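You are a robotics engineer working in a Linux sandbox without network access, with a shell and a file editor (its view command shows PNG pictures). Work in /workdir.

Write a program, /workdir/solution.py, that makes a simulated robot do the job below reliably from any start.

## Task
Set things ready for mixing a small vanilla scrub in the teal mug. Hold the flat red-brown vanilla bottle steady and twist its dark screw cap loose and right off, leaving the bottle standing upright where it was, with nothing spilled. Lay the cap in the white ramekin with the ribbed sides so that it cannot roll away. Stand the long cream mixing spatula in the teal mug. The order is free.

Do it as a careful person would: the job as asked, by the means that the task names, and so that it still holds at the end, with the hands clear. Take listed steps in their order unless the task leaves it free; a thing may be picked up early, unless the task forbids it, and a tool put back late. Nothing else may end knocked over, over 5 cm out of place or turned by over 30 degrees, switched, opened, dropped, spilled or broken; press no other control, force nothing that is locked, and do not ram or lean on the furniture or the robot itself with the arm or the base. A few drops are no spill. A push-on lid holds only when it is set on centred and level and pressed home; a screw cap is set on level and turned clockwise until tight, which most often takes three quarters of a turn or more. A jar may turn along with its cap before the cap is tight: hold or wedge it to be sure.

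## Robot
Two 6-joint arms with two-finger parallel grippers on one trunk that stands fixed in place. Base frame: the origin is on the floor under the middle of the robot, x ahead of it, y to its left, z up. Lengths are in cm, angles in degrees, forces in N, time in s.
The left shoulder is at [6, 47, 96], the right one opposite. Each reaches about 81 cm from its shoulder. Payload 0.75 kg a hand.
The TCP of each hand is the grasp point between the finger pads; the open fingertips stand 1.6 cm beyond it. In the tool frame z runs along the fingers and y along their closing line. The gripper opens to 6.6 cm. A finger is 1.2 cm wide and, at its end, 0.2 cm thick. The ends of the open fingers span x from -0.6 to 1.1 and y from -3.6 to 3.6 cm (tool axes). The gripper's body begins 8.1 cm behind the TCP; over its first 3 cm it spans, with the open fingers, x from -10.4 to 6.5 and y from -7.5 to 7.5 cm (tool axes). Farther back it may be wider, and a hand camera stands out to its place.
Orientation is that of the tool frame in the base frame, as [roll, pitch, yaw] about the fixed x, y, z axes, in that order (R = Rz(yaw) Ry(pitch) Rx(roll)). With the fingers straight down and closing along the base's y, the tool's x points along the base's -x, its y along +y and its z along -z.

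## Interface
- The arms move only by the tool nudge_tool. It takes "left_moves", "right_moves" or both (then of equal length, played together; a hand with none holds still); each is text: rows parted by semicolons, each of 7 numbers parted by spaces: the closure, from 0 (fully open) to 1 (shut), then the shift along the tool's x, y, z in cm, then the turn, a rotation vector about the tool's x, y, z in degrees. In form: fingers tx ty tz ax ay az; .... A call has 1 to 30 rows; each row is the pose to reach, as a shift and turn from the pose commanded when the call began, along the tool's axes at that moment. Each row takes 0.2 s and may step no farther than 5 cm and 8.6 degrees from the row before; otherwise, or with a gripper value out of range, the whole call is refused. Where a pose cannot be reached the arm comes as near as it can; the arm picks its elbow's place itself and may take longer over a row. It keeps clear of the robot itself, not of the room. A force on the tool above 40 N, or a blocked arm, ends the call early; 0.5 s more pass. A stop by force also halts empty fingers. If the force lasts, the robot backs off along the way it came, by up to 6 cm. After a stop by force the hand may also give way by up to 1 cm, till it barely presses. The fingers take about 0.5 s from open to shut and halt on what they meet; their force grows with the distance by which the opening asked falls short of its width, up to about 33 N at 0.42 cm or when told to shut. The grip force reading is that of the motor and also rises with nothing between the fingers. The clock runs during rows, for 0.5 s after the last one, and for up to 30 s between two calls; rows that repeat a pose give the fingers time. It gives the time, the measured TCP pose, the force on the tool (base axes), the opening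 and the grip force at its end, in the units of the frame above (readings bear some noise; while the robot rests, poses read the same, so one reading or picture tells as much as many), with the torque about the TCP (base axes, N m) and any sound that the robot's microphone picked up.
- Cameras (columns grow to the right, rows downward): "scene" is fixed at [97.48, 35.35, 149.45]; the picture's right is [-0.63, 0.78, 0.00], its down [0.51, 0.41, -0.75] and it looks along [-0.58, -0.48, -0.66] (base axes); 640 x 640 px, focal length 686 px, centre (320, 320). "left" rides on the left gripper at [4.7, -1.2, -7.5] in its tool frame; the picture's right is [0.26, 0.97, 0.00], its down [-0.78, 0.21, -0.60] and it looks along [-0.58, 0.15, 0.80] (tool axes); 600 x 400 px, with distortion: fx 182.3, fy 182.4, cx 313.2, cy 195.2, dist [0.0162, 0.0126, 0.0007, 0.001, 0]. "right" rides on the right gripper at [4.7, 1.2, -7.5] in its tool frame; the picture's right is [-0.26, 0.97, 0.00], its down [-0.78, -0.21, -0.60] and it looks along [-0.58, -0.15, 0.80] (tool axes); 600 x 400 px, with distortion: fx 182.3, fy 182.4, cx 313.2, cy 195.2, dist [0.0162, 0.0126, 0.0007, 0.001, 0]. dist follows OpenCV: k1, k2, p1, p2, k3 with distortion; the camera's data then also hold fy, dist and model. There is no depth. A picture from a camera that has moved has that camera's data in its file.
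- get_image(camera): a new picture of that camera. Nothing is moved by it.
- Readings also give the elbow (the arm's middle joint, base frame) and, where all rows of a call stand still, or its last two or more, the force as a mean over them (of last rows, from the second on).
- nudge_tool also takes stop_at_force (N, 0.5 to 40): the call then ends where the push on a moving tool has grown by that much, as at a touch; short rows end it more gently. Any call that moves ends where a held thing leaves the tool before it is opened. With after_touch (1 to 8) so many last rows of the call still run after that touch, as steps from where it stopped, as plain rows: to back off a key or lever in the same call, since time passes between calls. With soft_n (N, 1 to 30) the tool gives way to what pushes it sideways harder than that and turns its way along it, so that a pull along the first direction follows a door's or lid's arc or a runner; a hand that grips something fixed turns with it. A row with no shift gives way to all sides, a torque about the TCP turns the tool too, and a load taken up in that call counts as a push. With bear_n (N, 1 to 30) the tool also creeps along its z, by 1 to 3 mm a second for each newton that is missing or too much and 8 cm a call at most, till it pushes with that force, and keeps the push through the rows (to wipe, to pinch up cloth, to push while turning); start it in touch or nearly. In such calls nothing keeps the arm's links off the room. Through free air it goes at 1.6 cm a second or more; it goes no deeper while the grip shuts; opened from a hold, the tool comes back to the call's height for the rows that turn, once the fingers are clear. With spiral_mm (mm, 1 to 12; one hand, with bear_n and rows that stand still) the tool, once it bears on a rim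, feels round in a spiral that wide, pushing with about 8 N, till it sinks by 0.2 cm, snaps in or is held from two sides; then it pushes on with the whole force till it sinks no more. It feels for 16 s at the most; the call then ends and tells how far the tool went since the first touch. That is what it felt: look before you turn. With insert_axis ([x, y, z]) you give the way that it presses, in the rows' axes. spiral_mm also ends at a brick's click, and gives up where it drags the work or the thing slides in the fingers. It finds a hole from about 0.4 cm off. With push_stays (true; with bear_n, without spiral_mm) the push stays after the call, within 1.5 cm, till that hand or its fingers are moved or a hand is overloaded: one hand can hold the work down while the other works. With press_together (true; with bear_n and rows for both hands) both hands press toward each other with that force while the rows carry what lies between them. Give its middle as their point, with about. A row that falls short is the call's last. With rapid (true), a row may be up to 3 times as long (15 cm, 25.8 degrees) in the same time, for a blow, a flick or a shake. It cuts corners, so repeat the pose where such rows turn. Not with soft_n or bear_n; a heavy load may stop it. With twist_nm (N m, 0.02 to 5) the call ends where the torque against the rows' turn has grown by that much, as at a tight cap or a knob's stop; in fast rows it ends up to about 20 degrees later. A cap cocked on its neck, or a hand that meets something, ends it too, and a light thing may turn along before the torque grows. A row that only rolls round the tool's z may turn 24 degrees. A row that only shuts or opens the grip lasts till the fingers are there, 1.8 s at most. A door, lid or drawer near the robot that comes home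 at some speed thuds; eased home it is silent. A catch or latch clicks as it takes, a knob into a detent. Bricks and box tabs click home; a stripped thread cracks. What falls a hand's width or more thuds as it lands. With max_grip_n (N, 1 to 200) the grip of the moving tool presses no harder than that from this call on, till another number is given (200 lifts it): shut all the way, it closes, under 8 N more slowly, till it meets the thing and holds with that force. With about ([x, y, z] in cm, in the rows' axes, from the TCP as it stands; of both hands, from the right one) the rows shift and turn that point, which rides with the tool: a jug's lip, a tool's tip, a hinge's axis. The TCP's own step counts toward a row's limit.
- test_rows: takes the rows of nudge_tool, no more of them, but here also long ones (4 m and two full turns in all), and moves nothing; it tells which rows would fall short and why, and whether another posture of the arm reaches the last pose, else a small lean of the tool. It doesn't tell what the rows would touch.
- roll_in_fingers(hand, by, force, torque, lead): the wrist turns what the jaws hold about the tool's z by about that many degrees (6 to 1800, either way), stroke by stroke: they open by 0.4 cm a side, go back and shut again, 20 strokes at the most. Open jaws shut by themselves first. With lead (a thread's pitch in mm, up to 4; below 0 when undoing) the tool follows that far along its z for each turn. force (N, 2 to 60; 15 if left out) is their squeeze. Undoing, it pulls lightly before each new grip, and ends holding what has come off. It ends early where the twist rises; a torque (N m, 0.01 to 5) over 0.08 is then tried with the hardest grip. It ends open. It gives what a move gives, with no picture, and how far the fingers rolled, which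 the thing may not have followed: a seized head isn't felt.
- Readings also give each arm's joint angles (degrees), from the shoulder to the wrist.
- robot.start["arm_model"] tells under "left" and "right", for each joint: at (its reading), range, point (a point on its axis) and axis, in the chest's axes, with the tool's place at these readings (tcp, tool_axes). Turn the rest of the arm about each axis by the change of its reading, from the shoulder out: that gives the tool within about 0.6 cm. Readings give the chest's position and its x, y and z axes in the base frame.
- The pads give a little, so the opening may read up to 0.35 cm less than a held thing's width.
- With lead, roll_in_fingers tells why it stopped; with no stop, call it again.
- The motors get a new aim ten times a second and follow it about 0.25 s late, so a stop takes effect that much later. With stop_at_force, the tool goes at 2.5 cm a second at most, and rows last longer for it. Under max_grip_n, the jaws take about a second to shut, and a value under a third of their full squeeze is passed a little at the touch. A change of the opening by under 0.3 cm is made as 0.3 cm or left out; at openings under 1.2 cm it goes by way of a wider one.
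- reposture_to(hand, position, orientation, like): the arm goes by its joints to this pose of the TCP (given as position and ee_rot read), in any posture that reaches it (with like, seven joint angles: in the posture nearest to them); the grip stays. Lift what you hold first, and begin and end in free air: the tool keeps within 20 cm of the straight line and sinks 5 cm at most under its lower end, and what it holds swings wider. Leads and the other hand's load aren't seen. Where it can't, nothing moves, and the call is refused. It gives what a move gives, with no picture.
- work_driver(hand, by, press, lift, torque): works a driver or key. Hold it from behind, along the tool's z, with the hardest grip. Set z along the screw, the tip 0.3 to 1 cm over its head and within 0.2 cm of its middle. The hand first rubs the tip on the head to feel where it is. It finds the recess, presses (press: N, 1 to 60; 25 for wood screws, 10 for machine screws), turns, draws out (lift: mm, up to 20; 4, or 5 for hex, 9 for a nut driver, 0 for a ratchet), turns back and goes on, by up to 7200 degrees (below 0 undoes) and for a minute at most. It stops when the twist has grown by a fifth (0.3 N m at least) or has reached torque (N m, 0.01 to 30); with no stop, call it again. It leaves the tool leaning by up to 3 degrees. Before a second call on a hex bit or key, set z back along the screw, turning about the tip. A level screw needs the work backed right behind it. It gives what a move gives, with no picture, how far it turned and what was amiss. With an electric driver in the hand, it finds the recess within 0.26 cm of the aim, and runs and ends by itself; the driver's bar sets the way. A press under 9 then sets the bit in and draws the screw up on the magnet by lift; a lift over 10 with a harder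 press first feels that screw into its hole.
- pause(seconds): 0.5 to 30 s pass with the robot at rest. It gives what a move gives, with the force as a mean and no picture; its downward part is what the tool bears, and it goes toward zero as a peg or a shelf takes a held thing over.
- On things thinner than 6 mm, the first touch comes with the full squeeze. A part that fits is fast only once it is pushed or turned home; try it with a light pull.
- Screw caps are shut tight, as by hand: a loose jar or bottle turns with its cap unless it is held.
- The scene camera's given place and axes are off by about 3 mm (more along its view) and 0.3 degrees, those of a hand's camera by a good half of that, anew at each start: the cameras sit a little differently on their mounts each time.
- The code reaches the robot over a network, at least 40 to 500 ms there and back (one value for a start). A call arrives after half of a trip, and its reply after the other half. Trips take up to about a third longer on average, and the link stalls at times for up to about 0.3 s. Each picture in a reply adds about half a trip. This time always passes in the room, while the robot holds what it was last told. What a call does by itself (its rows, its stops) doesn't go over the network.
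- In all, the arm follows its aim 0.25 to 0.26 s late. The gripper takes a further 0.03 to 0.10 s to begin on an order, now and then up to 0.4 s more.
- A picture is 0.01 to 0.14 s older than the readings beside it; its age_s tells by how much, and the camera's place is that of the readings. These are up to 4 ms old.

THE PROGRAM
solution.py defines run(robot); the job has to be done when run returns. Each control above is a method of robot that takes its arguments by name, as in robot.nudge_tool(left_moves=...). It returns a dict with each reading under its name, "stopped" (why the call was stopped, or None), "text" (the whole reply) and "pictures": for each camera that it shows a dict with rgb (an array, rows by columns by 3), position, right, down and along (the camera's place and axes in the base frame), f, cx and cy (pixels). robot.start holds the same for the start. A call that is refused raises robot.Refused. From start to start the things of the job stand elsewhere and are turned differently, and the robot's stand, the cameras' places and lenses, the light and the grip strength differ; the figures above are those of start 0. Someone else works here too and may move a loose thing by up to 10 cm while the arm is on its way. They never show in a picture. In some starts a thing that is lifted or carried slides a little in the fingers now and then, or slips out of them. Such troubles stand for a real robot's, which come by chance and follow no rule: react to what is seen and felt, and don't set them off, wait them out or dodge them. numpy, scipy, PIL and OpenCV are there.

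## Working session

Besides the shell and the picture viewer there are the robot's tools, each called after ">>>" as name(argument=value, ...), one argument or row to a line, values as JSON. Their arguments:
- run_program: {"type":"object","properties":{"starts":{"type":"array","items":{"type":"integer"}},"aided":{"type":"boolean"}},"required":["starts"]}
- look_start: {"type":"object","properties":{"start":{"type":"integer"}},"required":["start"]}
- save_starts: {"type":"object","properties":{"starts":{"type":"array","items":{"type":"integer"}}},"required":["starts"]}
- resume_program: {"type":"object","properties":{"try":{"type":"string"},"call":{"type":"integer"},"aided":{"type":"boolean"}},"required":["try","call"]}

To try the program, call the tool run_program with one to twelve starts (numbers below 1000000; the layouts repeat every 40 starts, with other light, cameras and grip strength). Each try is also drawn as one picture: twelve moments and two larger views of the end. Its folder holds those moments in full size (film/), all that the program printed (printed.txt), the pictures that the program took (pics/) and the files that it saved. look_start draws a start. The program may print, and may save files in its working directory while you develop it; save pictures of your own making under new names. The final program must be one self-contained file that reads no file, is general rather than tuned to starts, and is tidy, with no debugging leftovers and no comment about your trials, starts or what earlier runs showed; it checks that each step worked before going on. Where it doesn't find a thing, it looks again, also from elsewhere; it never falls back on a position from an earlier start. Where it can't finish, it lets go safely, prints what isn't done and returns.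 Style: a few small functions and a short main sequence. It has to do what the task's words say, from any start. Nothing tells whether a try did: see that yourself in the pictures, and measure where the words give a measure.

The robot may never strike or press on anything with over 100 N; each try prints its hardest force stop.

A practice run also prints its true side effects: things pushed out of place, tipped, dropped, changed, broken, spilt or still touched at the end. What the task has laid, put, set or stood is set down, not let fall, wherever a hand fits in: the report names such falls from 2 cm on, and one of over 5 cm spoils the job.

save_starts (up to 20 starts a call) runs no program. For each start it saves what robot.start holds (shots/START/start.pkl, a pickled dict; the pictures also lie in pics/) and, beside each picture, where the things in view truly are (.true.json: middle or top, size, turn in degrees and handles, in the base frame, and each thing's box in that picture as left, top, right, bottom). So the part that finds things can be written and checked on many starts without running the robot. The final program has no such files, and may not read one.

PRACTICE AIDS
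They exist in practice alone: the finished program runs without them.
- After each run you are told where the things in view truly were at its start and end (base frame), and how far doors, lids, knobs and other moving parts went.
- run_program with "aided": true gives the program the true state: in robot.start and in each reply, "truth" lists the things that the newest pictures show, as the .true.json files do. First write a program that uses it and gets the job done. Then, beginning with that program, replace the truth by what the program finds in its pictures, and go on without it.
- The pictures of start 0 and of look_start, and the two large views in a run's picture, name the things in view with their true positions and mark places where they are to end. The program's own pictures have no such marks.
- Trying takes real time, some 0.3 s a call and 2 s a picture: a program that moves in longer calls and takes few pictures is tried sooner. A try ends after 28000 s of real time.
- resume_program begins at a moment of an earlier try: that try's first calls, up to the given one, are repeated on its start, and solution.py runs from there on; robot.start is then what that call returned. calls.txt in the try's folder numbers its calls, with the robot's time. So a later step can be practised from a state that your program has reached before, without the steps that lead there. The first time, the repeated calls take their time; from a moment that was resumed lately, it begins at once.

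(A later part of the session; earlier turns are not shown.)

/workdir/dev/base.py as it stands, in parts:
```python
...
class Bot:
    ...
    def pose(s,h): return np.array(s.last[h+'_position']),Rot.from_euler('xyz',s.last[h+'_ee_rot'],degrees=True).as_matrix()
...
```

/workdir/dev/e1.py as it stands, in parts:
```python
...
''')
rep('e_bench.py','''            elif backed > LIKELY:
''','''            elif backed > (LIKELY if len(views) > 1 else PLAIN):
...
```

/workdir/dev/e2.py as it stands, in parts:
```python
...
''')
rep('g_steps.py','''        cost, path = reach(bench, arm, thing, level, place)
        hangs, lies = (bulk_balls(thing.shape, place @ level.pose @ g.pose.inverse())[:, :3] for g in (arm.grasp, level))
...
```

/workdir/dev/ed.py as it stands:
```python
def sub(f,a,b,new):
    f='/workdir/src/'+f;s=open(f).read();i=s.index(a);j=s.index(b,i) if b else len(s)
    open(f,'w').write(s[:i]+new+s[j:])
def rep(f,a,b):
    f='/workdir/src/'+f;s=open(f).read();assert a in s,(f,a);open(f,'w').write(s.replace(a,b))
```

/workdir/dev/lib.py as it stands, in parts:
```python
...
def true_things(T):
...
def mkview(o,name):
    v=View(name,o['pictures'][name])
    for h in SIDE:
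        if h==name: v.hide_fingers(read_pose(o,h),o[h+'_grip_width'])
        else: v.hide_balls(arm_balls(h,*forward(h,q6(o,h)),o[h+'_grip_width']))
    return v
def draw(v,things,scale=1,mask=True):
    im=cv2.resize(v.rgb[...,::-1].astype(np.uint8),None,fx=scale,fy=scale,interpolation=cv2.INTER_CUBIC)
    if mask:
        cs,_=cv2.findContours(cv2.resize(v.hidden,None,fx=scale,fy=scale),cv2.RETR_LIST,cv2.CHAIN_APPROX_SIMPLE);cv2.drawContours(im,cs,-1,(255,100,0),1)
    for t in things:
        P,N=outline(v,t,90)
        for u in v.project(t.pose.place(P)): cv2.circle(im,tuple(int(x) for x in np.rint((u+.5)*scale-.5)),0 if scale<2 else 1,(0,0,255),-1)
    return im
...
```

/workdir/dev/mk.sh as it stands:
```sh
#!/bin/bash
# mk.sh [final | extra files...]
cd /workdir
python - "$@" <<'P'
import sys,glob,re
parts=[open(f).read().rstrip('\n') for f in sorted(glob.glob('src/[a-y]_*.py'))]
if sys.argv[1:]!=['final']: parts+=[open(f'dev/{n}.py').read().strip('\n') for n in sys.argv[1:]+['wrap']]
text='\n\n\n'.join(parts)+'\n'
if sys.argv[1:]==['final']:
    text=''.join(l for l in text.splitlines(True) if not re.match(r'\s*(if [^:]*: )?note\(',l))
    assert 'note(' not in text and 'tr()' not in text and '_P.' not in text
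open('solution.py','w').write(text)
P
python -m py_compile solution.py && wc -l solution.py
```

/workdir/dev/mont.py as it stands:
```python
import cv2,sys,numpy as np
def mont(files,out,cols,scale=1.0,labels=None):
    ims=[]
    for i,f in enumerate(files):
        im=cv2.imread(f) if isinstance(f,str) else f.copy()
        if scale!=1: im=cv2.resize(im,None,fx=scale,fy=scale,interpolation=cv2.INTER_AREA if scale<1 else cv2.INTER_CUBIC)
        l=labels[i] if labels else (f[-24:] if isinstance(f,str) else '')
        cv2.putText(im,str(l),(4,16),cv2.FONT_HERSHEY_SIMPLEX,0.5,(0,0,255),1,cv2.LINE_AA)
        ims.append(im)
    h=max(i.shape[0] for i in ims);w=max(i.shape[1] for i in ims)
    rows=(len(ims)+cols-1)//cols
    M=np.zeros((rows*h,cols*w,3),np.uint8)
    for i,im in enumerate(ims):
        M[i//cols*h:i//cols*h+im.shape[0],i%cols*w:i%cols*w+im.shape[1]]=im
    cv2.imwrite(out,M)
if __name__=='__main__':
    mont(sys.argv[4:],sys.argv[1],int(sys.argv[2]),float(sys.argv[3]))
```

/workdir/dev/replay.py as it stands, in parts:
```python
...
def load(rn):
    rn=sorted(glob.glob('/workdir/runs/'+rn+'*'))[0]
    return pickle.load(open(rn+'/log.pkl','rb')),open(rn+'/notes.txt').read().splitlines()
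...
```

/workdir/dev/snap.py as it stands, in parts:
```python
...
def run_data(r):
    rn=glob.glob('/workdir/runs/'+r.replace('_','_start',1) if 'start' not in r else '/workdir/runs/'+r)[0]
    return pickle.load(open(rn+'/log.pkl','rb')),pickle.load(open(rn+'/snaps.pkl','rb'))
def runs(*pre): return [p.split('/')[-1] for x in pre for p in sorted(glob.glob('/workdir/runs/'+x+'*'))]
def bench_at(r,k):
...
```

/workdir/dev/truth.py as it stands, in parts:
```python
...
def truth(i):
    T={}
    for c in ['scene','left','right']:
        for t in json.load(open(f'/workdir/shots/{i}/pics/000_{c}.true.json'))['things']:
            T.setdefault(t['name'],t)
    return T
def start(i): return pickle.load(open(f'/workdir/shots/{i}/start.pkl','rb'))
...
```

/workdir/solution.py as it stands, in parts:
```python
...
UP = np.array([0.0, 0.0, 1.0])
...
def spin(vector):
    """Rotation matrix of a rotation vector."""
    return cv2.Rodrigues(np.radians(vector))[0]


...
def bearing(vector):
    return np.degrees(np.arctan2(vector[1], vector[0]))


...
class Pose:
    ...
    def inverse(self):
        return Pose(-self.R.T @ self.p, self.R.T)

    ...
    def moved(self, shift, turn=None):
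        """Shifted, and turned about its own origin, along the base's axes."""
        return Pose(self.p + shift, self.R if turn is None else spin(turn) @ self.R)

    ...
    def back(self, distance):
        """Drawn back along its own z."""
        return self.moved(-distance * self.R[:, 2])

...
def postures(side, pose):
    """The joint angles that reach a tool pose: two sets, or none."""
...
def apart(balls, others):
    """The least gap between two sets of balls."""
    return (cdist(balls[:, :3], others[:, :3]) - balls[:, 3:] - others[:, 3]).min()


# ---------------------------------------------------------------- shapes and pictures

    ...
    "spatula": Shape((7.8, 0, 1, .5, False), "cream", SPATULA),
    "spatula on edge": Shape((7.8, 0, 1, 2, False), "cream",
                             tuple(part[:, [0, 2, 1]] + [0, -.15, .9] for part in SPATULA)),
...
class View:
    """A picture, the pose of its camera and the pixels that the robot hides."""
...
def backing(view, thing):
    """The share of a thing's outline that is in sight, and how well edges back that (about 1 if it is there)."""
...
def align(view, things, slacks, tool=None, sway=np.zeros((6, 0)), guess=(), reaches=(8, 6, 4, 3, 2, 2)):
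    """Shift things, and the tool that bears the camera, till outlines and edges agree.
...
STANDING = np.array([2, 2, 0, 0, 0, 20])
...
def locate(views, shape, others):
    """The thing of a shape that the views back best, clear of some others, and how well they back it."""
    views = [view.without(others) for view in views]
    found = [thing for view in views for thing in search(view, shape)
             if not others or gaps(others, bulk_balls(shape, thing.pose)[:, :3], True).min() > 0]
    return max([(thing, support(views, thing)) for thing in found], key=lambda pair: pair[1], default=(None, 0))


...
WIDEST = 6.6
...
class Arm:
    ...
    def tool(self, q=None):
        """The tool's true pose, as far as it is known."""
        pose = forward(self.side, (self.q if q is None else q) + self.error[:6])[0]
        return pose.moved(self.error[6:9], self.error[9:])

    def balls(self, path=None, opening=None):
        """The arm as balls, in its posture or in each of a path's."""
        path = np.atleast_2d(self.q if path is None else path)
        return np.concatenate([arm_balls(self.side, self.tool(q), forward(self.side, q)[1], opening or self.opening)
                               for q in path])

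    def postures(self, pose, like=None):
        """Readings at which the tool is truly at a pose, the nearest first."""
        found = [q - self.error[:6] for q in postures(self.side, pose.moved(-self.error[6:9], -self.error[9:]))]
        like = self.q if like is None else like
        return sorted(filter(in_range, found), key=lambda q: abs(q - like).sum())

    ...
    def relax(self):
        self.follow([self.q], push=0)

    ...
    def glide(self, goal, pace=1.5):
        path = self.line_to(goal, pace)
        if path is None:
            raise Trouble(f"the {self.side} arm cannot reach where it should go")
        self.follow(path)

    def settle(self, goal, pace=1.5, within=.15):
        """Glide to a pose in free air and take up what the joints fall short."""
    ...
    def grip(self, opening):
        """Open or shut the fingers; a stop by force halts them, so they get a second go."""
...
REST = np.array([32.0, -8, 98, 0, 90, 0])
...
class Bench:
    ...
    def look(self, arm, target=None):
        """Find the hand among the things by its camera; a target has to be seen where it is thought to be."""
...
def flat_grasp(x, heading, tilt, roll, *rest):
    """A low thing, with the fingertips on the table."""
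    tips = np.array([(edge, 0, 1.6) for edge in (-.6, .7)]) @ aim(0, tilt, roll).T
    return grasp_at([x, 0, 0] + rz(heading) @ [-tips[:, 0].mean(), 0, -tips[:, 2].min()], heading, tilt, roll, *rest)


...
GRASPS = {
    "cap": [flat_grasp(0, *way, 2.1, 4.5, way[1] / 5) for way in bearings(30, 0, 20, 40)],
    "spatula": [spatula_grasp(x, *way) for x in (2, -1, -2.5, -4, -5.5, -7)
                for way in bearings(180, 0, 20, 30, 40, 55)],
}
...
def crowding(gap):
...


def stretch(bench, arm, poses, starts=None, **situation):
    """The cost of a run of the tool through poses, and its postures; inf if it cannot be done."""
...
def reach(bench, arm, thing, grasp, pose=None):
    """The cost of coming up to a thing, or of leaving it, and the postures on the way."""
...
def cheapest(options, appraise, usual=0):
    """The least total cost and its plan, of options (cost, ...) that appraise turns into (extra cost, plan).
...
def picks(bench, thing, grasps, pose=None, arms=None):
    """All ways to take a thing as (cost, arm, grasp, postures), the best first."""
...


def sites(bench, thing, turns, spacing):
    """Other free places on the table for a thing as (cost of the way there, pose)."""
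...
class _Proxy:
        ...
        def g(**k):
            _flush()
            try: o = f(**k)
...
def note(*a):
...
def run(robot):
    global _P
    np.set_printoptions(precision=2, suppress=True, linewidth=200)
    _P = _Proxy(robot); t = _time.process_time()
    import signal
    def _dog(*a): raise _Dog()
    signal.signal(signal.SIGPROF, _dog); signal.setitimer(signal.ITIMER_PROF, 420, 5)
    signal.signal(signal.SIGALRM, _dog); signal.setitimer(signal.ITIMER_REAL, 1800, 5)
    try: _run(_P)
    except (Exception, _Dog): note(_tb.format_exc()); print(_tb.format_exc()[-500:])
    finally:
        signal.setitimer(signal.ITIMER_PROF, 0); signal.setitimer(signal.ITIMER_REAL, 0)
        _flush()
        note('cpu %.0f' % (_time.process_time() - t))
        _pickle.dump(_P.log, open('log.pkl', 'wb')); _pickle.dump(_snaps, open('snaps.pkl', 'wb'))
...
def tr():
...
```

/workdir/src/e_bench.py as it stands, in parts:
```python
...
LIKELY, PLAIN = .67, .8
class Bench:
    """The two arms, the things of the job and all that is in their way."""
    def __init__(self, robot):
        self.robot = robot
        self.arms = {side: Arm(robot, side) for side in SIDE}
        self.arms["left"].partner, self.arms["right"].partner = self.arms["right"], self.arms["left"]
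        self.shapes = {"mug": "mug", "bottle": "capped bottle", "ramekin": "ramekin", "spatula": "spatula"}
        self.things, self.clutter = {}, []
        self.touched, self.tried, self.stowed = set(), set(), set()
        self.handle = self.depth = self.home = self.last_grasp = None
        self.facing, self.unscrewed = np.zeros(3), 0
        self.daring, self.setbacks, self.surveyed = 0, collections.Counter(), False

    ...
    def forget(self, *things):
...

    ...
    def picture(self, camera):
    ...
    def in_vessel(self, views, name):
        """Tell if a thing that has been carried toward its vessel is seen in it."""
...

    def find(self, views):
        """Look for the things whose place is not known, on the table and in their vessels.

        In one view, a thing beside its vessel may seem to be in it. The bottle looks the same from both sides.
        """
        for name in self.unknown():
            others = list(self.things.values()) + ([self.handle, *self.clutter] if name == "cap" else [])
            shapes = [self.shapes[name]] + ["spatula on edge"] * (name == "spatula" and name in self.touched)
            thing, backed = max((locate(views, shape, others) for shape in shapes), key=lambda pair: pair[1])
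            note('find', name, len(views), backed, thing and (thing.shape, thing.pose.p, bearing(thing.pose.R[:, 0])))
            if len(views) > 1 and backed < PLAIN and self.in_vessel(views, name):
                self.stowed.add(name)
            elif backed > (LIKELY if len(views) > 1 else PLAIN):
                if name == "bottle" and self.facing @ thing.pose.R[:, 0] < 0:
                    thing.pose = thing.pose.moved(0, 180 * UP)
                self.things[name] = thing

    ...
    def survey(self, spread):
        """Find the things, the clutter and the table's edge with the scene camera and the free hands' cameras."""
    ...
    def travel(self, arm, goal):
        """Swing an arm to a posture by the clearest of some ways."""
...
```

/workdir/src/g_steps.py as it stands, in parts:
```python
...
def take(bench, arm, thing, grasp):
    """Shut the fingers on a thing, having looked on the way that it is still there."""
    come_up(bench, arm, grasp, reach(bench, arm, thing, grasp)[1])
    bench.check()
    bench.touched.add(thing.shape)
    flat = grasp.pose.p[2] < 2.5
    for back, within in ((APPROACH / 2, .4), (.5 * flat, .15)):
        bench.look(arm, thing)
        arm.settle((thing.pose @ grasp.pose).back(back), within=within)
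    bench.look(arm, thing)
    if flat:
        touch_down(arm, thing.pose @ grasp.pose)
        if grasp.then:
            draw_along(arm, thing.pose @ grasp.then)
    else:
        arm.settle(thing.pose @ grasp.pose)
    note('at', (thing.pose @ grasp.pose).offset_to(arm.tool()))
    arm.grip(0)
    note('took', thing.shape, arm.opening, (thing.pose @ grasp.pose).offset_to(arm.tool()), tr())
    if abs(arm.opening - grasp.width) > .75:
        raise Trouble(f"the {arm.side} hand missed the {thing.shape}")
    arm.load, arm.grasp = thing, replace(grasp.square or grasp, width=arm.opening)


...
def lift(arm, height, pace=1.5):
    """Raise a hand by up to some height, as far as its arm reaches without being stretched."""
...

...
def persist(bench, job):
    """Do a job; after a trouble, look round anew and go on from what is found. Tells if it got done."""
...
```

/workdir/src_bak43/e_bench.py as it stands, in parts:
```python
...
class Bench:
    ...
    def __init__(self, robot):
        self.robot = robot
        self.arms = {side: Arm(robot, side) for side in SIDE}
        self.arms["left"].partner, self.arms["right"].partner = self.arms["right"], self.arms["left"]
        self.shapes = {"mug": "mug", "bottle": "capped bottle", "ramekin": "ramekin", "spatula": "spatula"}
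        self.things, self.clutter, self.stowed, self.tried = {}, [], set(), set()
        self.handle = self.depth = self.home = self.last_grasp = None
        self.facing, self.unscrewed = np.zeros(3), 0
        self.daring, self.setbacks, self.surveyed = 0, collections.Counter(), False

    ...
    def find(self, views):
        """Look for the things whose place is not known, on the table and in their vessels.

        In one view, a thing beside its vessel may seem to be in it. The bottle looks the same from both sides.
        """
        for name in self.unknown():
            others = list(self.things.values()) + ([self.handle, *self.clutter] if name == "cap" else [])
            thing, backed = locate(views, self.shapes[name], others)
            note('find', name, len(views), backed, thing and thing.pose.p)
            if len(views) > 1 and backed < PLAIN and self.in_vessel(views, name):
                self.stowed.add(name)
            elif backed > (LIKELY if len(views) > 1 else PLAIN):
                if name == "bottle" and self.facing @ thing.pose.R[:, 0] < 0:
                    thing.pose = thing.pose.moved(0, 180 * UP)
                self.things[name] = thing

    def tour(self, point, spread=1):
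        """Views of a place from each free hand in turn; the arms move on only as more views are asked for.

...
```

```bash
cd /workdir && cut -c1-220 runs/047_start428/notes.txt | grep -v "swing\|check"; cd dev; ls ../runs/047_start428 | grep ov_ | tr '\n' ' '
```

```text
[5] find mug 1 1.0739602438956066 ('mug', array([ 50.37, -14.91,  76.  ]), np.float64(-5.088399585258062))
[5] find bottle 1 0.963126934931993 ('bottle', array([52.44, -2.49, 76.  ]), np.float64(23.63309623656861))
[5] find ramekin 1 1.0152415651204902 ('ramekin', array([38.87,  1.58, 76.  ]), np.float64(-4.449260401319195))
[5] find spatula 1 0.9445394670354015 ('spatula', array([58.67, 13.05, 76.  ]), np.float64(19.039832308125877))
[8] look left [ 0.14  0.4  -0.02 -0.89 -1.61 -0.17  0.1  -0.18 -0.03  0.04 -0.06  0.01] None
[11] look left [ 0.18  0.4   0.02 -1.   -1.66 -0.13  0.04 -0.2  -0.06  0.1  -0.05  0.01] None
[14] look left [ 0.18  0.41 -0.05 -1.06 -1.67 -0.11  0.04 -0.26 -0.01  0.04  0.05  0.02] None
[20] look right [-0.52 -0.14 -0.19  1.96 -0.97 -2.72  0.28 -0.18  0.01  0.18  0.16  0.23] None
[23] look right [-0.62 -0.17 -0.21  2.09 -0.99 -2.75  0.24 -0.27  0.02  0.18  0.26  0.2 ] None
[26] look right [-0.55 -0.13 -0.28  2.13 -0.94 -2.72  0.36 -0.27  0.02  0.16  0.24  0.27] None
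[29] doubtful []
[29] plan_stowing 7.1 spatula ('left', np.float64(-6.0), np.float64(30.0), None, None)
[34] look left [ 0.04  0.47 -0.27 -0.76 -1.27 -0.2   0.17 -0.22 -0.    0.04 -0.19 -0.01] [58.56 12.96 76.  ]
[34] missing? left spatula 61 1.00
[36] look left [ 0.07  0.51 -0.35 -0.77 -1.25 -0.11  0.17 -0.19 -0.11  0.03 -0.28 -0.08] [58.5  12.94 76.  ]
[36] missing? left spatula 61 1.00
[41] look left [ 0.08  0.51 -0.36 -0.79 -1.25 -0.08  0.18 -0.17 -0.12  0.05 -0.42 -0.12] [58.47 12.93 76.  ]
[41] missing? left spatula 62 0.97
[42] touch 0.6 -0.38779474843487094 [-16.5, 15.2, 7.5]
[43] touch 1 -0.3943858203985684 [-19.0, 16.8, 12.7]
[43] at [-0.01 -0.26 -0.39 -0.31 -0.16  0.03]
[44] took spatula 1.27 [ 0.28 -0.2  -0.38 -0.58 -0.62  0.18] ext [52.0, -2.4, 81.1] -154.0 cap [39.1, 1.5, 77.5] 124.0 pat [58.5, 12.9, 76.3] 19.0
[48] hanging [-6.  0.] 0.06 [1889. 2372.   35.] [2070. 2283.   78.]
[48] put_in 0.4 inf None
[54] hanging [0. 0.] 0.00 [1686. 2384.  350.] [1686. 2384.  350.]
[56] look left [ 0.22  0.56 -0.36 -0.93 -1.38  0.21  0.18 -0.06 -0.1  -0.05 -0.22 -0.23] None
[59] look left [ 0.21  0.56 -0.39 -0.93 -1.34  0.23  0.18 -0.08 -0.09 -0.13 -0.23 -0.28] None
[63] look left [ 0.18  0.51 -0.4  -0.96 -1.27  0.23  0.21 -0.2  -0.06 -0.2  -0.11 -0.36] None
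[64] stow [-0.09 -0.12 -0.   -0.21 -0.1  -0.07] ext [52.0, -2.4, 81.1] -154.0 cap [39.1, 1.5, 77.5] 124.0 pat [47.8, -14.2, 85.0] -20.0
[66] let_go [ 3.01  4.68  4.11  3.28 10.21]
[69] look left [ 0.17  0.51 -0.35 -0.99 -1.32  0.18  0.23 -0.26  0.01  0.09 -0.09 -0.37] None
[73] spatula_in left 0.14646564
[73] spatula_in scene 0.8930619
[74] cpu 17
ov_005_scene.jpg ov_008_left.jpg ov_011_left.jpg ov_014_left.jpg ov_015_scene.jpg ov_020_right.jpg ov_023_right.jpg ov_026_right.jpg ov_027_scene.jpg ov_033_scene.jpg ov_034_left.jpg ov_036_left.jpg ov_041_left.jpg ov_046_scene.jpg ov_047_left.jpg ov_048_right.jpg ov_052_scene.jpg ov_053_left.jpg ov_054_right.jpg ov_055_scene.jpg ov_056_left.jpg ov_058_scene.jpg ov_059_left.jpg ov_062_scene.jpg ov_063_left.jpg ov_069_left.jpg ov_073_scene.jpg ov_074_scene.jpg 
```

View /workdir/runs/047_start428/film.png

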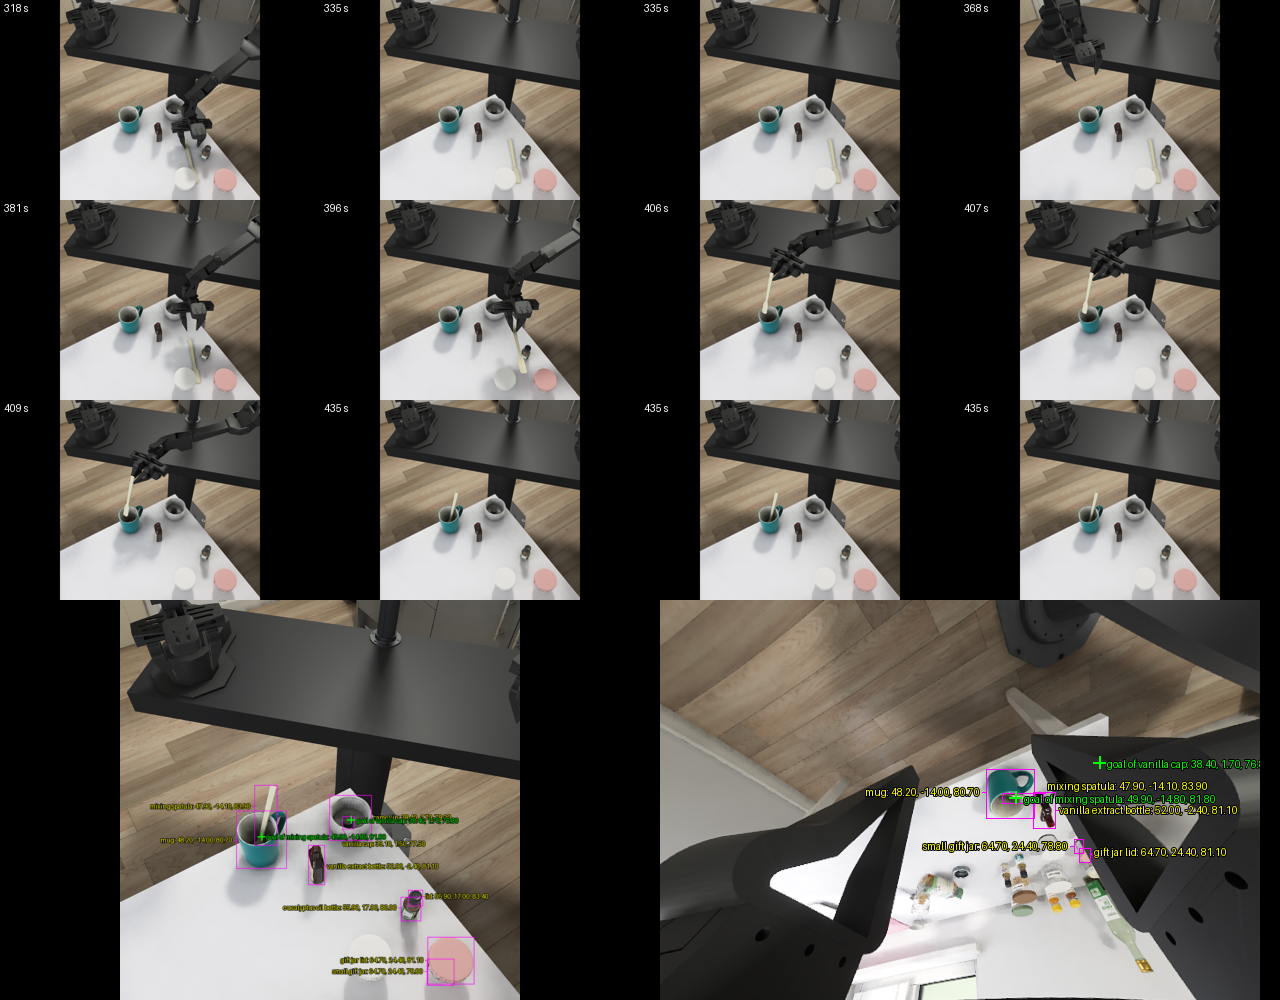

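```bash
cd /workdir && cp final_v2.py solution.py; cat runs/043_start428/pics/232_left.json; echo; cat runs/043_start428/pics/228_scene.json; echo; cd dev; cat > oe1.py <<'E'
from snap import *
P='/workdir/runs/043_start428/pics/'
def pic(n):
    d=json.load(open(glob.glob(P+'%03d_*.json'%n)[0]));d['rgb']=cv2.imread(glob.glob(P+'%03d_*.png'%n)[0])[...,::-1];return glob.glob(P+'%03d_*.png'%n)[0].split('_')[-1][:-4],d
b,s=bench_at('047_start428',29);del b.things['spatula'];b.touched={'spatula'}
def view(n):
    name,d=pic(n)
    if name=='scene': return View(name,d)
    a=b.arms[name];cam=View(name,d).camera
    a.q=sorted(postures(name,cam@a.mount.inverse()),key=lambda q:abs(q-REST).sum())[0]
    class R:
        def get_image(s,camera): return {'pictures':{name:d}}
    b.robot=R();v=b.look(a);a.q=REST.copy();return v
V=[view(n) for n in (228,232,236,240,241,247,251,255,256)]
others=list(b.things.values())
ims=[]
for vs,l in (([V[0]],'one'),(V,'all')):
    for sh in ('spatula','spatula on edge'):
        t,k=locate(vs,sh,others);print(l,sh,'%.2f'%k,t.pose.p,bearing(t.pose.R[:,0]))
        print('   ',[tuple(np.round(backing(v,tw),2).tolist()) for v in V for tw in [replace(t)] if align(v,[tw],[STANDING/4],reaches=(6,4,3,2))])
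mont([draw(v,[t]) for v in V[:3]+V[5:8]],'z.png',3,1)
E
python oe1.py
```

```text
{"position": [31.31, 6.14, 112.76], "right": [0.6721, 0.7375, -0.0653], "down": [0.543, -0.4311, 0.7206], "along": [0.5033, -0.5198, -0.6903], "f": 182.3, "cx": 313.2, "cy": 195.2, "fy": 182.4, "dist": [0.0162, 0.0126, 0.0007, 0.001, 0], "model": "radial", "age_s": 0.04}
{"position": [91.78, 7.81, 158.91], "right": [-0.2367, 0.9716, 0.0], "down": [0.7902, 0.1925, -0.5818], "along": [-0.5653, -0.1377, -0.8133], "f": 708.3, "cx": 320.0, "cy": 320.0, "age_s": 0.08}
look left [ 0.2   0.43 -0.13 -0.97 -1.54 -0.09  0.08 -0.22  0.05  0.22  0.07 -0.09] None
look left [ 0.2   0.45 -0.13 -0.99 -1.68 -0.08  0.05 -0.16  0.04  0.38  0.04 -0.13] None
look left [ 0.24  0.48 -0.22 -1.15 -1.69 -0.02  0.05 -0.27  0.04  0.2   0.07 -0.27] None
look right [-0.58 -0.11 -0.29  2.22 -0.98 -2.78  0.36 -0.28  0.03  0.1   0.39  0.24] None
look right [-0.65 -0.13 -0.27  2.29 -1.02 -2.86  0.35 -0.3   0.04  0.04  0.4   0.19] None
look right [-0.62 -0.14 -0.24  2.38 -1.06 -2.84  0.41 -0.32 -0.   -0.03  0.21  0.24] None
one spatula 0.49 [55.2  13.34 76.  ] -155.7971739127327
    [(1.0, 0.5), (1.0, 0.44), (1.0, 0.53), (0.0, 0.0), (1.0, 0.46), (1.0, 0.7), (1.0, 0.61), (0.51, 0.61), (1.0, 0.46)]
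one spatula on edge 0.89 [55.41 13.34 76.  ] 26.12529125708179
    [(1.0, 0.89), (1.0, 0.88), (1.0, 1.0), (0.0, 0.0), (1.0, 0.89), (1.0, 0.86), (1.0, 0.88), (0.43, 0.93), (1.0, 0.92)]
all spatula 0.58 [55.71 13.43 76.  ] 22.398405674444227
    [(1.0, 0.56), (1.0, 0.43), (1.0, 0.51), (0.0, 0.0), (1.0, 0.54), (1.0, 0.84), (1.0, 0.71), (0.45, 0.95), (1.0, 0.54)]
all spatula on edge 0.90 [55.39 13.35 76.  ] 25.839123837245594
    [(1.0, 0.89), (1.0, 0.88), (1.0, 1.0), (0.0, 0.0), (1.0, 0.9), (1.0, 0.85), (1.0, 0.88), (0.43, 0.94), (1.0, 0.92)]
```

```bash
cd /workdir/dev && nproc; ls ../runs/*/snaps.pkl | wc -l; cat > oe2.py <<'E'
from snap import *
from multiprocessing import Pool
cv2.setNumThreads(1)
def one(a):
    if isinstance(a,int):
        st=start(a);v=mkview(st,'scene');T=true_things(truth(a));others=[t for n,t in T.items() if n!='spatula']
    else:
        try:
            L,S=run_data(a);k=min(S);b,_=bench_at(a,k);v=b.picture('scene')
            k2=min(j for j in S if len(S[j]['things'])>=4);b2,_=bench_at(a,k2);others=[t for n,t in b2.things.items() if n!='spatula']
        except Exception as e: return a,0,0
    return a,*[locate([v],sh,others)[1] for sh in ('spatula','spatula on edge')]
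if __name__=='__main__':
    jobs=list(range(40))+[r for r in runs('0') if glob.glob('/workdir/runs/'+r+'/snaps.pkl')]
    R=[]
    with Pool(4) as p:
        for r in p.imap(one,jobs):
            R.append(r)
            if r[2]>r[1]-.1 and r[2]>.55: print(r[0],'%.2f %.2f'%r[1:],flush=True)
    print(len(R),np.percentile([r[1]-r[2] for r in R if r[1]>.7],[0,5,25,50]))
E
OMP_NUM_THREADS=1 timeout 570 python oe2.py
```

```text
2
128
17 1.08 1.03
27 0.61 0.56
32 0.75 0.72
34 0.61 0.64
168 [0.03 0.13 0.21 0.39]
```

```bash
cd /workdir/dev && python - <<'E'
from ed import *
sub('e_bench.py','''            shapes = [self.shapes[name]]''','''                if name == "bottle" and self.facing''','''            thing, backed = locate(views, self.shapes[name], others)
            if len(views) > 1 and backed < PLAIN:
                if self.in_vessel(views, name):
                    self.stowed.add(name)
                    continue
                if name == "spatula":
                    on_edge = locate(views, "spatula on edge", others)
                    thing, backed = on_edge if on_edge[1] > backed else (thing, backed)
            note('find', name, len(views), backed, thing and (thing.shape, thing.pose.p, bearing(thing.pose.R[:, 0])))
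            if backed > (LIKELY if len(views) > 1 else PLAIN):
''')
rep('e_bench.py','''self.things, self.clutter = {}, []
        self.touched, self.tried, self.stowed = set(), set(), set()''','''self.things, self.clutter, self.stowed, self.tried = {}, [], set(), set()''')
rep('g_steps.py','''    bench.touched.add(thing.shape)
''','')
E
diff -r ../src_bak43 ../src
cat > edge_test.py <<'E'
def _stand_on_edge(bench):
    sp = bench.things["spatula"]; home = sp.pose
    _, a, ga, _ = next(w for w in picks(bench, sp, [g for g in GRASPS["spatula"] if g.pose.p[0] < -4.5]))
    b = a.partner
    take(bench, a, sp, ga); lift(a, 12)
    rng = np.random.default_rng(0); best = (np.inf,)
    places = sorted(sites(bench, sp, range(-180, 180, 30), 4), key=lambda s: s[0])
    for tilt, heading, roll in itertools.product((0, 25), (0, 180), (0, 180)):
        level = flat_grasp(2, heading, tilt, roll, .3, 3.6, 0); level = replace(level, pose=level.pose.moved(.55 * UP))
        down = cheapest(places, lambda s: (reach(bench, b, sp, level, s)[0], s))
        if not down[1]: continue
        for sgn in (1, -1):
            gb = Pose(np.array([0, sgn * .17, .92]), spin([sgn * 90., 0, 0])).inverse() @ level.pose
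            for R in Rotation.random(500, random_state=1).as_matrix():
                S = Pose(np.array([rng.uniform(35, 55), rng.uniform(-10, 10), rng.uniform(100, 112)]), R)
                ca, pa = stretch(bench, a, [S @ ga.pose, (S @ ga.pose).back(6)], opening=3.6, gone=sp)
                if ca > 30: continue
                cb, pb = stretch(bench, b, [(S @ gb).back(7), (S @ gb).back(3), S @ gb], opening=3.6, gone=sp)
                if cb > 30: continue
                c = ca + cb + down[0] + crowding(apart(a.balls(pa, 3.6), b.balls(pb, 3.6)))
                if c < best[0]: best = c, S, gb, pa, pb, level, down[1]
    c, S, gb, pa, pb, level, site = best
    note('handover', c)
    bench.travel(a, pa[0]); a.settle(S @ ga.pose); bench.look(a); a.settle(S @ ga.pose)
    b.grip(3.6); bench.travel(b, pb[0]); bench.look(b); b.settle((S @ gb).back(3)); b.settle(S @ gb); bench.picture(b.side)
    b.grip(0); note('faces', b.opening, tr())
    a.load = None; a.grip(3.6); a.glide(a.tool().back(6)); bench.forget(sp)
    b.closure = 1.0; bench.travel(a, REST)
    at = site @ level.pose
    bench.travel(b, b.postures(at.moved(8 * UP), reach(bench, b, sp, level, site)[1][-1])[0]); bench.look(b)
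    b.settle(at.moved(1.5 * UP)); bench.look(b); bench.picture("scene")
    with contextlib.suppress(Stopped): b.glide(at.moved(-.3 * UP), .3)
    b.relax()
    for w in (.6, 1., 1.5, 2.5): b.grip(w)
    b.glide(b.tool().back(5).moved(3 * UP), .5); bench.picture("scene"); note('stood', tr())
    b.grip(WIDEST); bench.surveyed = False
def run(robot):
    bench = Bench(robot); bench.survey(1)
    _stand_on_edge(bench)
    print(persist(bench, stand_spatula))
E
cd .. && bash dev/mk.sh edge_test && sed -i 's/ITIMER_PROF, 420/ITIMER_PROF, 900/' solution.py
```

```text
diff -r ../src_bak43/b_vision.py ../src/b_vision.py
44a45,46
>     "spatula on edge": Shape((7.8, 0, 1, 2, False), "cream",
>                              tuple(part[:, [0, 2, 1]] + [0, -.15, .9] for part in SPATULA)),
232a235,241
> def blends_in(view, thing):
>     """Tell if much of a dark thing's outline lies against dark ground, where it cannot show."""
>     _, normals, pixels = outline_in_sight(view, thing)
>     ground = view.pick(view.cues["dark"], pixels + 3 * normals)
>     return SHAPES[thing.shape].cue == "dark" and np.mean(ground > -2.5) > .45
> 
> 
292c301,302
< YAWS = {"capped bottle": range(0, 180, 30), "bottle": range(0, 180, 30), "spatula": range(0, 360, 6)}
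---
> YAWS = {"capped bottle": range(0, 180, 30), "bottle": range(0, 180, 30),
>         "spatula": range(0, 360, 6), "spatula on edge": range(0, 360, 6)}
diff -r ../src_bak43/e_bench.py ../src/e_bench.py
73c73
<             thing.shape == "spatula" or np.linalg.norm(other.pose.p - view.camera.p) < far)])
---
>             SHAPES[thing.shape].cue == "cream" or np.linalg.norm(other.pose.p - view.camera.p) < far)])
98c98
<             if seen > .4:
---
>             if seen > .4 and not blends_in(clear, twin):
120,123c120,128
<             note('find', name, len(views), backed, thing and thing.pose.p)
<             if len(views) > 1 and backed < PLAIN and self.in_vessel(views, name):
<                 self.stowed.add(name)
<             elif backed > (LIKELY if len(views) > 1 else PLAIN):
---
>             if len(views) > 1 and backed < PLAIN:
>                 if self.in_vessel(views, name):
>                     self.stowed.add(name)
>                     continue
>                 if name == "spatula":
>                     on_edge = locate(views, "spatula on edge", others)
>                     thing, backed = on_edge if on_edge[1] > backed else (thing, backed)
>             note('find', name, len(views), backed, thing and (thing.shape, thing.pose.p, bearing(thing.pose.R[:, 0])))
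>             if backed > (LIKELY if len(views) > 1 else PLAIN):
diff -r ../src_bak43/f_plan.py ../src/f_plan.py
78a79,80
> NUDGES = [replace(grasp, pose=grasp.pose.moved([0, aside, .7]), opening=4.4)
>           for grasp in GRASPS["spatula"] for aside in (-1.1, 1.1)]
diff -r ../src_bak43/g_steps.py ../src/g_steps.py
173a174,191
> def tip_flat(bench, spatula):
>     """Push the spatula off its edge with one fingertip as the hand shuts, and find it anew."""
>     ways = picks(bench, spatula, NUDGES)
>     if not ways:
>         raise bench.no_way("lay the spatula flat")
>     _, arm, grasp, path = ways[0]
>     note('nudge', ways[0][0], arm.side, grasp.pose.p)
>     come_up(bench, arm, grasp, path)
>     for back, within in ((APPROACH / 2, .4), (0, .15)):
>         bench.look(arm, spatula)
>         arm.settle((spatula.pose @ grasp.pose).back(back), within=within)
>     arm.grip(0)
>     note('nudged', arm.opening, tr())
>     let_go(bench, arm, 2)
>     arm.grip(WIDEST)
>     bench.survey(spread=1)
> 
> 
179a198,200
>         if thing.shape == "spatula on edge":
>             tip_flat(bench, thing)
>             continue
1929 solution.py
```

>>> run_program(
  starts=[41,43,46],
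  aided=true,
)

```text
start 41: the program ran to its end; ended at 1043 s after 474 calls; force stops 0; side effects: spatula on the floor; picture: runs/048_start41/film.png
truly, at the start (base frame, cm): vanilla extract bottle middle [45.2, 3.2, 81.1], turned -81.0 degrees; vanilla cap middle [45.2, 3.2, 85.8], turned -81.0 degrees; table ramekin top [34.5, 13.2, 76.8], turned -156.0 degrees; mixing spatula middle [47.5, 18.1, 76.2], turned 132.0 degrees; mug middle [50.5, -9.1, 80.7], turned 164.0 degrees; lid middle [48.8, 24.0, 83.4], turned -25.0 degrees; eucalyptus oil bottle middle [48.8, 24.0, 80.0], turned -25.0 degrees; ramekin middle [34.5, 13.2, 78.3], turned -156.0 degrees; gift jar lid middle [57.6, 31.5, 81.1], turned -5.0 degrees; gift jar lid middle [60.5, 18.0, 81.1], turned -45.0 degrees; small gift jar middle [57.6, 31.5, 78.8], turned -5.0 degrees; small gift jar middle [60.5, 18.0, 78.8], turned -45.0 degrees; lid middle [71.8, 13.1, 83.4], turned -60.0 degrees
truly, at the end (base frame, cm): vanilla extract bottle middle [45.2, 3.2, 81.1], turned -81.0 degrees; vanilla cap middle [45.2, 3.2, 85.8], turned -81.0 degrees; table ramekin top [34.5, 13.2, 76.8], turned -156.0 degrees; mixing spatula middle [35.9, -3.5, 0.2], turned 28.0 degrees; mug middle [50.5, -9.1, 80.7], turned 164.0 degrees; lid middle [48.8, 24.0, 83.4], turned -25.0 degrees; eucalyptus oil bottle middle [48.8, 24.0, 80.0], turned -25.0 degrees; ramekin middle [34.5, 13.2, 78.3], turned -156.0 degrees; gift jar lid middle [57.6, 31.5, 81.1], turned -5.0 degrees; small gift jar middle [57.6, 31.5, 78.8], turned -5.0 degrees; gift jar lid middle [60.5, 18.0, 81.1], turned -45.0 degrees; small gift jar middle [60.5, 18.0, 78.8], turned -45.0 degrees
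truly, parts that move: dial turns from 0 (shut) to 355 (open) degrees: 0 at the start, 0 to 0 on the way, 0 at the end
Trouble: cannot find the spatula
Trouble: cannot find the spatula
Trouble: cannot find the spatula
Trouble: cannot find the spatula
Trouble: cannot find the spatula
Trouble: cannot find the spatula
Trouble: cannot find the spatula
False

start 43: the program ran to its end; ended at 791 s after 324 calls; force stops 0; side effects: none; picture: runs/048_start43/film.png
truly, at the start (base frame, cm): vanilla extract bottle middle [44.1, 9.8, 81.1], turned -178.0 degrees; vanilla cap middle [44.1, 9.8, 85.8], turned -178.0 degrees; table ramekin top [31.5, 15.6, 76.8], turned 128.0 degrees; mixing spatula middle [58.3, 17.2, 76.2], turned 131.0 degrees; mug middle [61.8, -6.6, 80.7], turned -2.0 degrees; lid middle [48.8, 31.1, 83.4], turned -25.0 degrees; eucalyptus oil bottle middle [48.8, 31.1, 80.0], turned -25.0 degrees; ramekin middle [31.5, 15.6, 78.3], turned 128.0 degrees; gift jar lid middle [57.6, 38.5, 81.1], turned -5.0 degrees; gift jar lid middle [60.5, 25.1, 81.1], turned -45.0 degrees; small gift jar middle [57.6, 38.5, 78.8], turned -5.0 degrees; small gift jar middle [60.5, 25.1, 78.8], turned -45.0 degrees; lid middle [71.8, 20.2, 83.4], turned -60.0 degrees; dial middle [67.2, 49.5, 80.8], turned to 0.0 degrees (shut 0.0, open 355.0); tea tree oil bottle middle [71.8, 20.2, 80.0], turned -60.0 degrees; white sugar tub lid middle [76.4, 37.5, 83.2], turned -51.0 degrees
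truly, at the end (base frame, cm): vanilla extract bottle middle [44.1, 9.8, 81.1], turned -178.0 degrees; vanilla cap middle [44.1, 9.8, 85.8], turned -178.0 degrees; table ramekin top [31.5, 15.6, 76.8], turned 128.0 degrees; mixing spatula middle [33.0, 12.5, 80.9], turned -60.0 degrees; mug middle [61.8, -6.6, 80.7], turned -2.0 degrees; lid middle [48.8, 31.1, 83.4], turned -25.0 degrees; eucalyptus oil bottle middle [48.8, 31.1, 80.0], turned -25.0 degrees; ramekin middle [31.5, 15.6, 78.3], turned 128.0 degrees; gift jar lid middle [57.6, 38.5, 81.1], turned -5.0 degrees; gift jar lid middle [60.5, 25.1, 81.1], turned -45.0 degrees; small gift jar middle [57.6, 38.5, 78.8], turned -5.0 degrees; small gift jar middle [60.5, 25.1, 78.8], turned -45.0 degrees
truly, parts that move: dial turns from 0 (shut) to 355 (open) degrees: 0 at the start, 0 to 0 on the way, 0 at the end
Trouble: cannot find the spatula
Trouble: cannot find the spatula
Trouble: cannot find the spatula
Trouble: cannot find the spatula
Trouble: cannot find the spatula
Trouble: cannot find the spatula
Trouble: cannot find the spatula
False

start 46: the program ran to its end; ended at 40 s after 29 calls; force stops 0; side effects: none; picture: runs/048_start46/film.png
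truly, at the start (base frame, cm): vanilla extract bottle middle [39.7, 0.3, 81.1], turned -85.0 degrees; vanilla cap middle [39.7, 0.3, 85.8], turned -85.0 degrees; table ramekin top [40.1, 15.0, 76.8], turned 29.0 degrees; mixing spatula middle [48.8, 5.0, 76.2], turned 0.0 degrees; mug middle [43.8, -9.2, 80.7], turned 170.0 degrees; ramekin middle [40.1, 15.0, 78.3], turned 29.0 degrees; lid middle [51.5, 12.5, 83.4], turned -70.0 degrees; eucalyptus oil bottle middle [51.5, 12.5, 80.0], turned -70.0 degrees; gift jar lid middle [55.5, 0.0, 81.1], turned -90.0 degrees; lid middle [60.0, -11.5, 83.4], turned -105.0 degrees; small gift jar middle [55.5, 0.0, 78.8], turned -90.0 degrees; tea tree oil bottle middle [60.0, -11.5, 80.0], turned -105.0 degrees; gift jar lid middle [63.0, 11.5, 81.1], turned -50.0 degrees
truly, at the end (base frame, cm): vanilla extract bottle middle [39.7, 0.3, 81.1], turned -85.0 degrees; vanilla cap middle [39.7, 0.3, 85.8], turned -85.0 degrees; table ramekin top [40.1, 15.0, 76.8], turned 29.0 degrees; mixing spatula middle [48.8, 5.0, 76.2], turned 0.0 degrees; mug middle [43.8, -9.2, 80.7], turned 170.0 degrees; ramekin middle [40.1, 15.0, 78.3], turned 29.0 degrees; lid middle [51.5, 12.5, 83.4], turned -70.0 degrees; eucalyptus oil bottle middle [51.5, 12.5, 80.0], turned -70.0 degrees; metal screw band middle [58.5, -35.2, 76.8], turned -60.0 degrees; lid middle [63.5, -18.5, 83.4], turned -80.0 degrees; flat metal lid middle [58.5, -35.2, 76.1], turned -76.0 degrees; lid middle [60.0, -11.5, 83.4], turned -105.0 degrees; honey bottle middle [61.6, -45.9, 78.8], turned -66.0 degrees; lavender oil bottle middle [63.5, -18.5, 80.0], turned -80.0 degrees; tea tree oil bottle middle [60.0, -11.5, 80.0], turned -105.0 degrees; gift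 jar lid middle [63.0, 11.5, 81.1], turned -50.0 degrees
Traceback (most recent call last):
  File "solution.py", line 1892, in run
    try: _run(_P)
         ~~~~^^^^
  File "solution.py", line 1860, in run
    _stand_on_edge(bench)
    ~~~~~~~~~~~~~~^^^^^^^
  File "solution.py", line 1824, in _stand_on_edge
    _, a, ga, _ = next(w for w in picks(bench, sp, [g for g in GRASPS["spatula"] if g.pose.p[0] < -4.5]))
                  ~~~~^^^^^^^^^^^^^^^^^^^^^^^^^^^^^^^^^^^^^^^^^^^^^^^^^^^^^^^^^^^^^^^^^^^^^^^^^^^^^^^^^^^
StopIteration
```

```bash
cd /workdir && cp final_v2.py solution.py; for s in 41 43; do grep -v "swing\|check\|look\|find" runs/048_start$s/notes.txt | head -14 | cut -c1-200; done; cd dev; k1=$(grep faces ../runs/048_start41/notes.txt | tr -d '[' | cut -d']' -f1); k2=$(grep faces ../runs/048_start43/notes.txt | tr -d '[' | cut -d']' -f1); python - $k1 $k2 <<'E'
import sys,glob
from mont import mont
F=[]
for s,k in zip((41,43),map(int,sys.argv[1:])):
    f=sorted(glob.glob('/workdir/runs/048_start%d/ov_*'%s));n=[int(x.split('ov_')[1][:3]) for x in f];i=max(j for j in range(len(n)) if n[j]<k)
    F+=f[i-1:i+2]
mont(F,'z.png',3,1)
E
```

```text
[29] doubtful []
[34] missing? left spatula 31 1.00
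[36] missing? left spatula 37 1.00
[38] missing? left spatula 48 1.00
[39] touch 0.6 -0.14076279857592056 [7.8, -6.1, 15.0]
[39] at [ 0.02  0.02 -0.14  0.19 -0.02  0.42]
[40] took spatula 1.22 [ 0.29  0.1  -0.04 -0.03 -0.48  0.28] ext [45.2, 3.2, 81.1] -81.0 cap [45.2, 3.2, 85.8] -81.0 pat [47.7, 18.2, 76.3] 133.0
[41] handover 26.286521432787687
[57] faces 0.38 ext [45.2, 3.2, 81.1] -81.0 cap [45.2, 3.2, 85.8] -81.0 pat [46.9, -8.7, 109.8] 51.0
[79] stood ext [45.2, 3.2, 81.1] -81.0 cap [45.2, 3.2, 85.8] -81.0 pat [32.2, 1.7, 76.9] 132.0
[107] doubtful ['spatula']
[107] nudge 1.0819418109160022 right [-3.95  1.1   2.3 ]
[111] missing? right spatula on edge 69 0.99
[113] missing? right spatula on edge 68 0.98
[33] doubtful []
[38] missing? left spatula 67 0.99
[40] missing? left spatula 68 0.98
[45] missing? left spatula 67 1.00
[46] touch 0.6 -0.5547927850916636 [-24.9, 14.6, 4.2]
[47] touch 1 -0.6345888488416023 [-16.5, 10.3, 7.0]
[47] at [ 0.2  -0.1  -0.63 -0.09 -0.77 -0.25]
[48] took spatula 1.26 [ 0.12 -0.44 -0.61 -0.47 -0.67 -0.33] ext [44.1, 9.8, 81.1] -178.0 cap [44.1, 9.8, 85.8] -178.0 pat [58.4, 17.0, 76.3] 130.0
[49] handover 27.266827479064684
[51] crossed left [ 0.01  1.39 -0.33  1.41  0.55 -1.18] 7
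[58] crossed right [-0.19 -1.17  0.52 -0.61  0.61  0.19] 4
[68] faces 0.0 ext [44.1, 9.8, 81.1] -178.0 cap [44.1, 9.8, 85.8] -178.0 pat [38.2, 4.9, 106.5] -155.0
[72] crossed left [ 0.13  1.09  0.57 -0.71 -0.44  0.32] 4
[76] crossed right [ 0.14  1.68  0.15 -0.88 -0.27  1.46] 3
```

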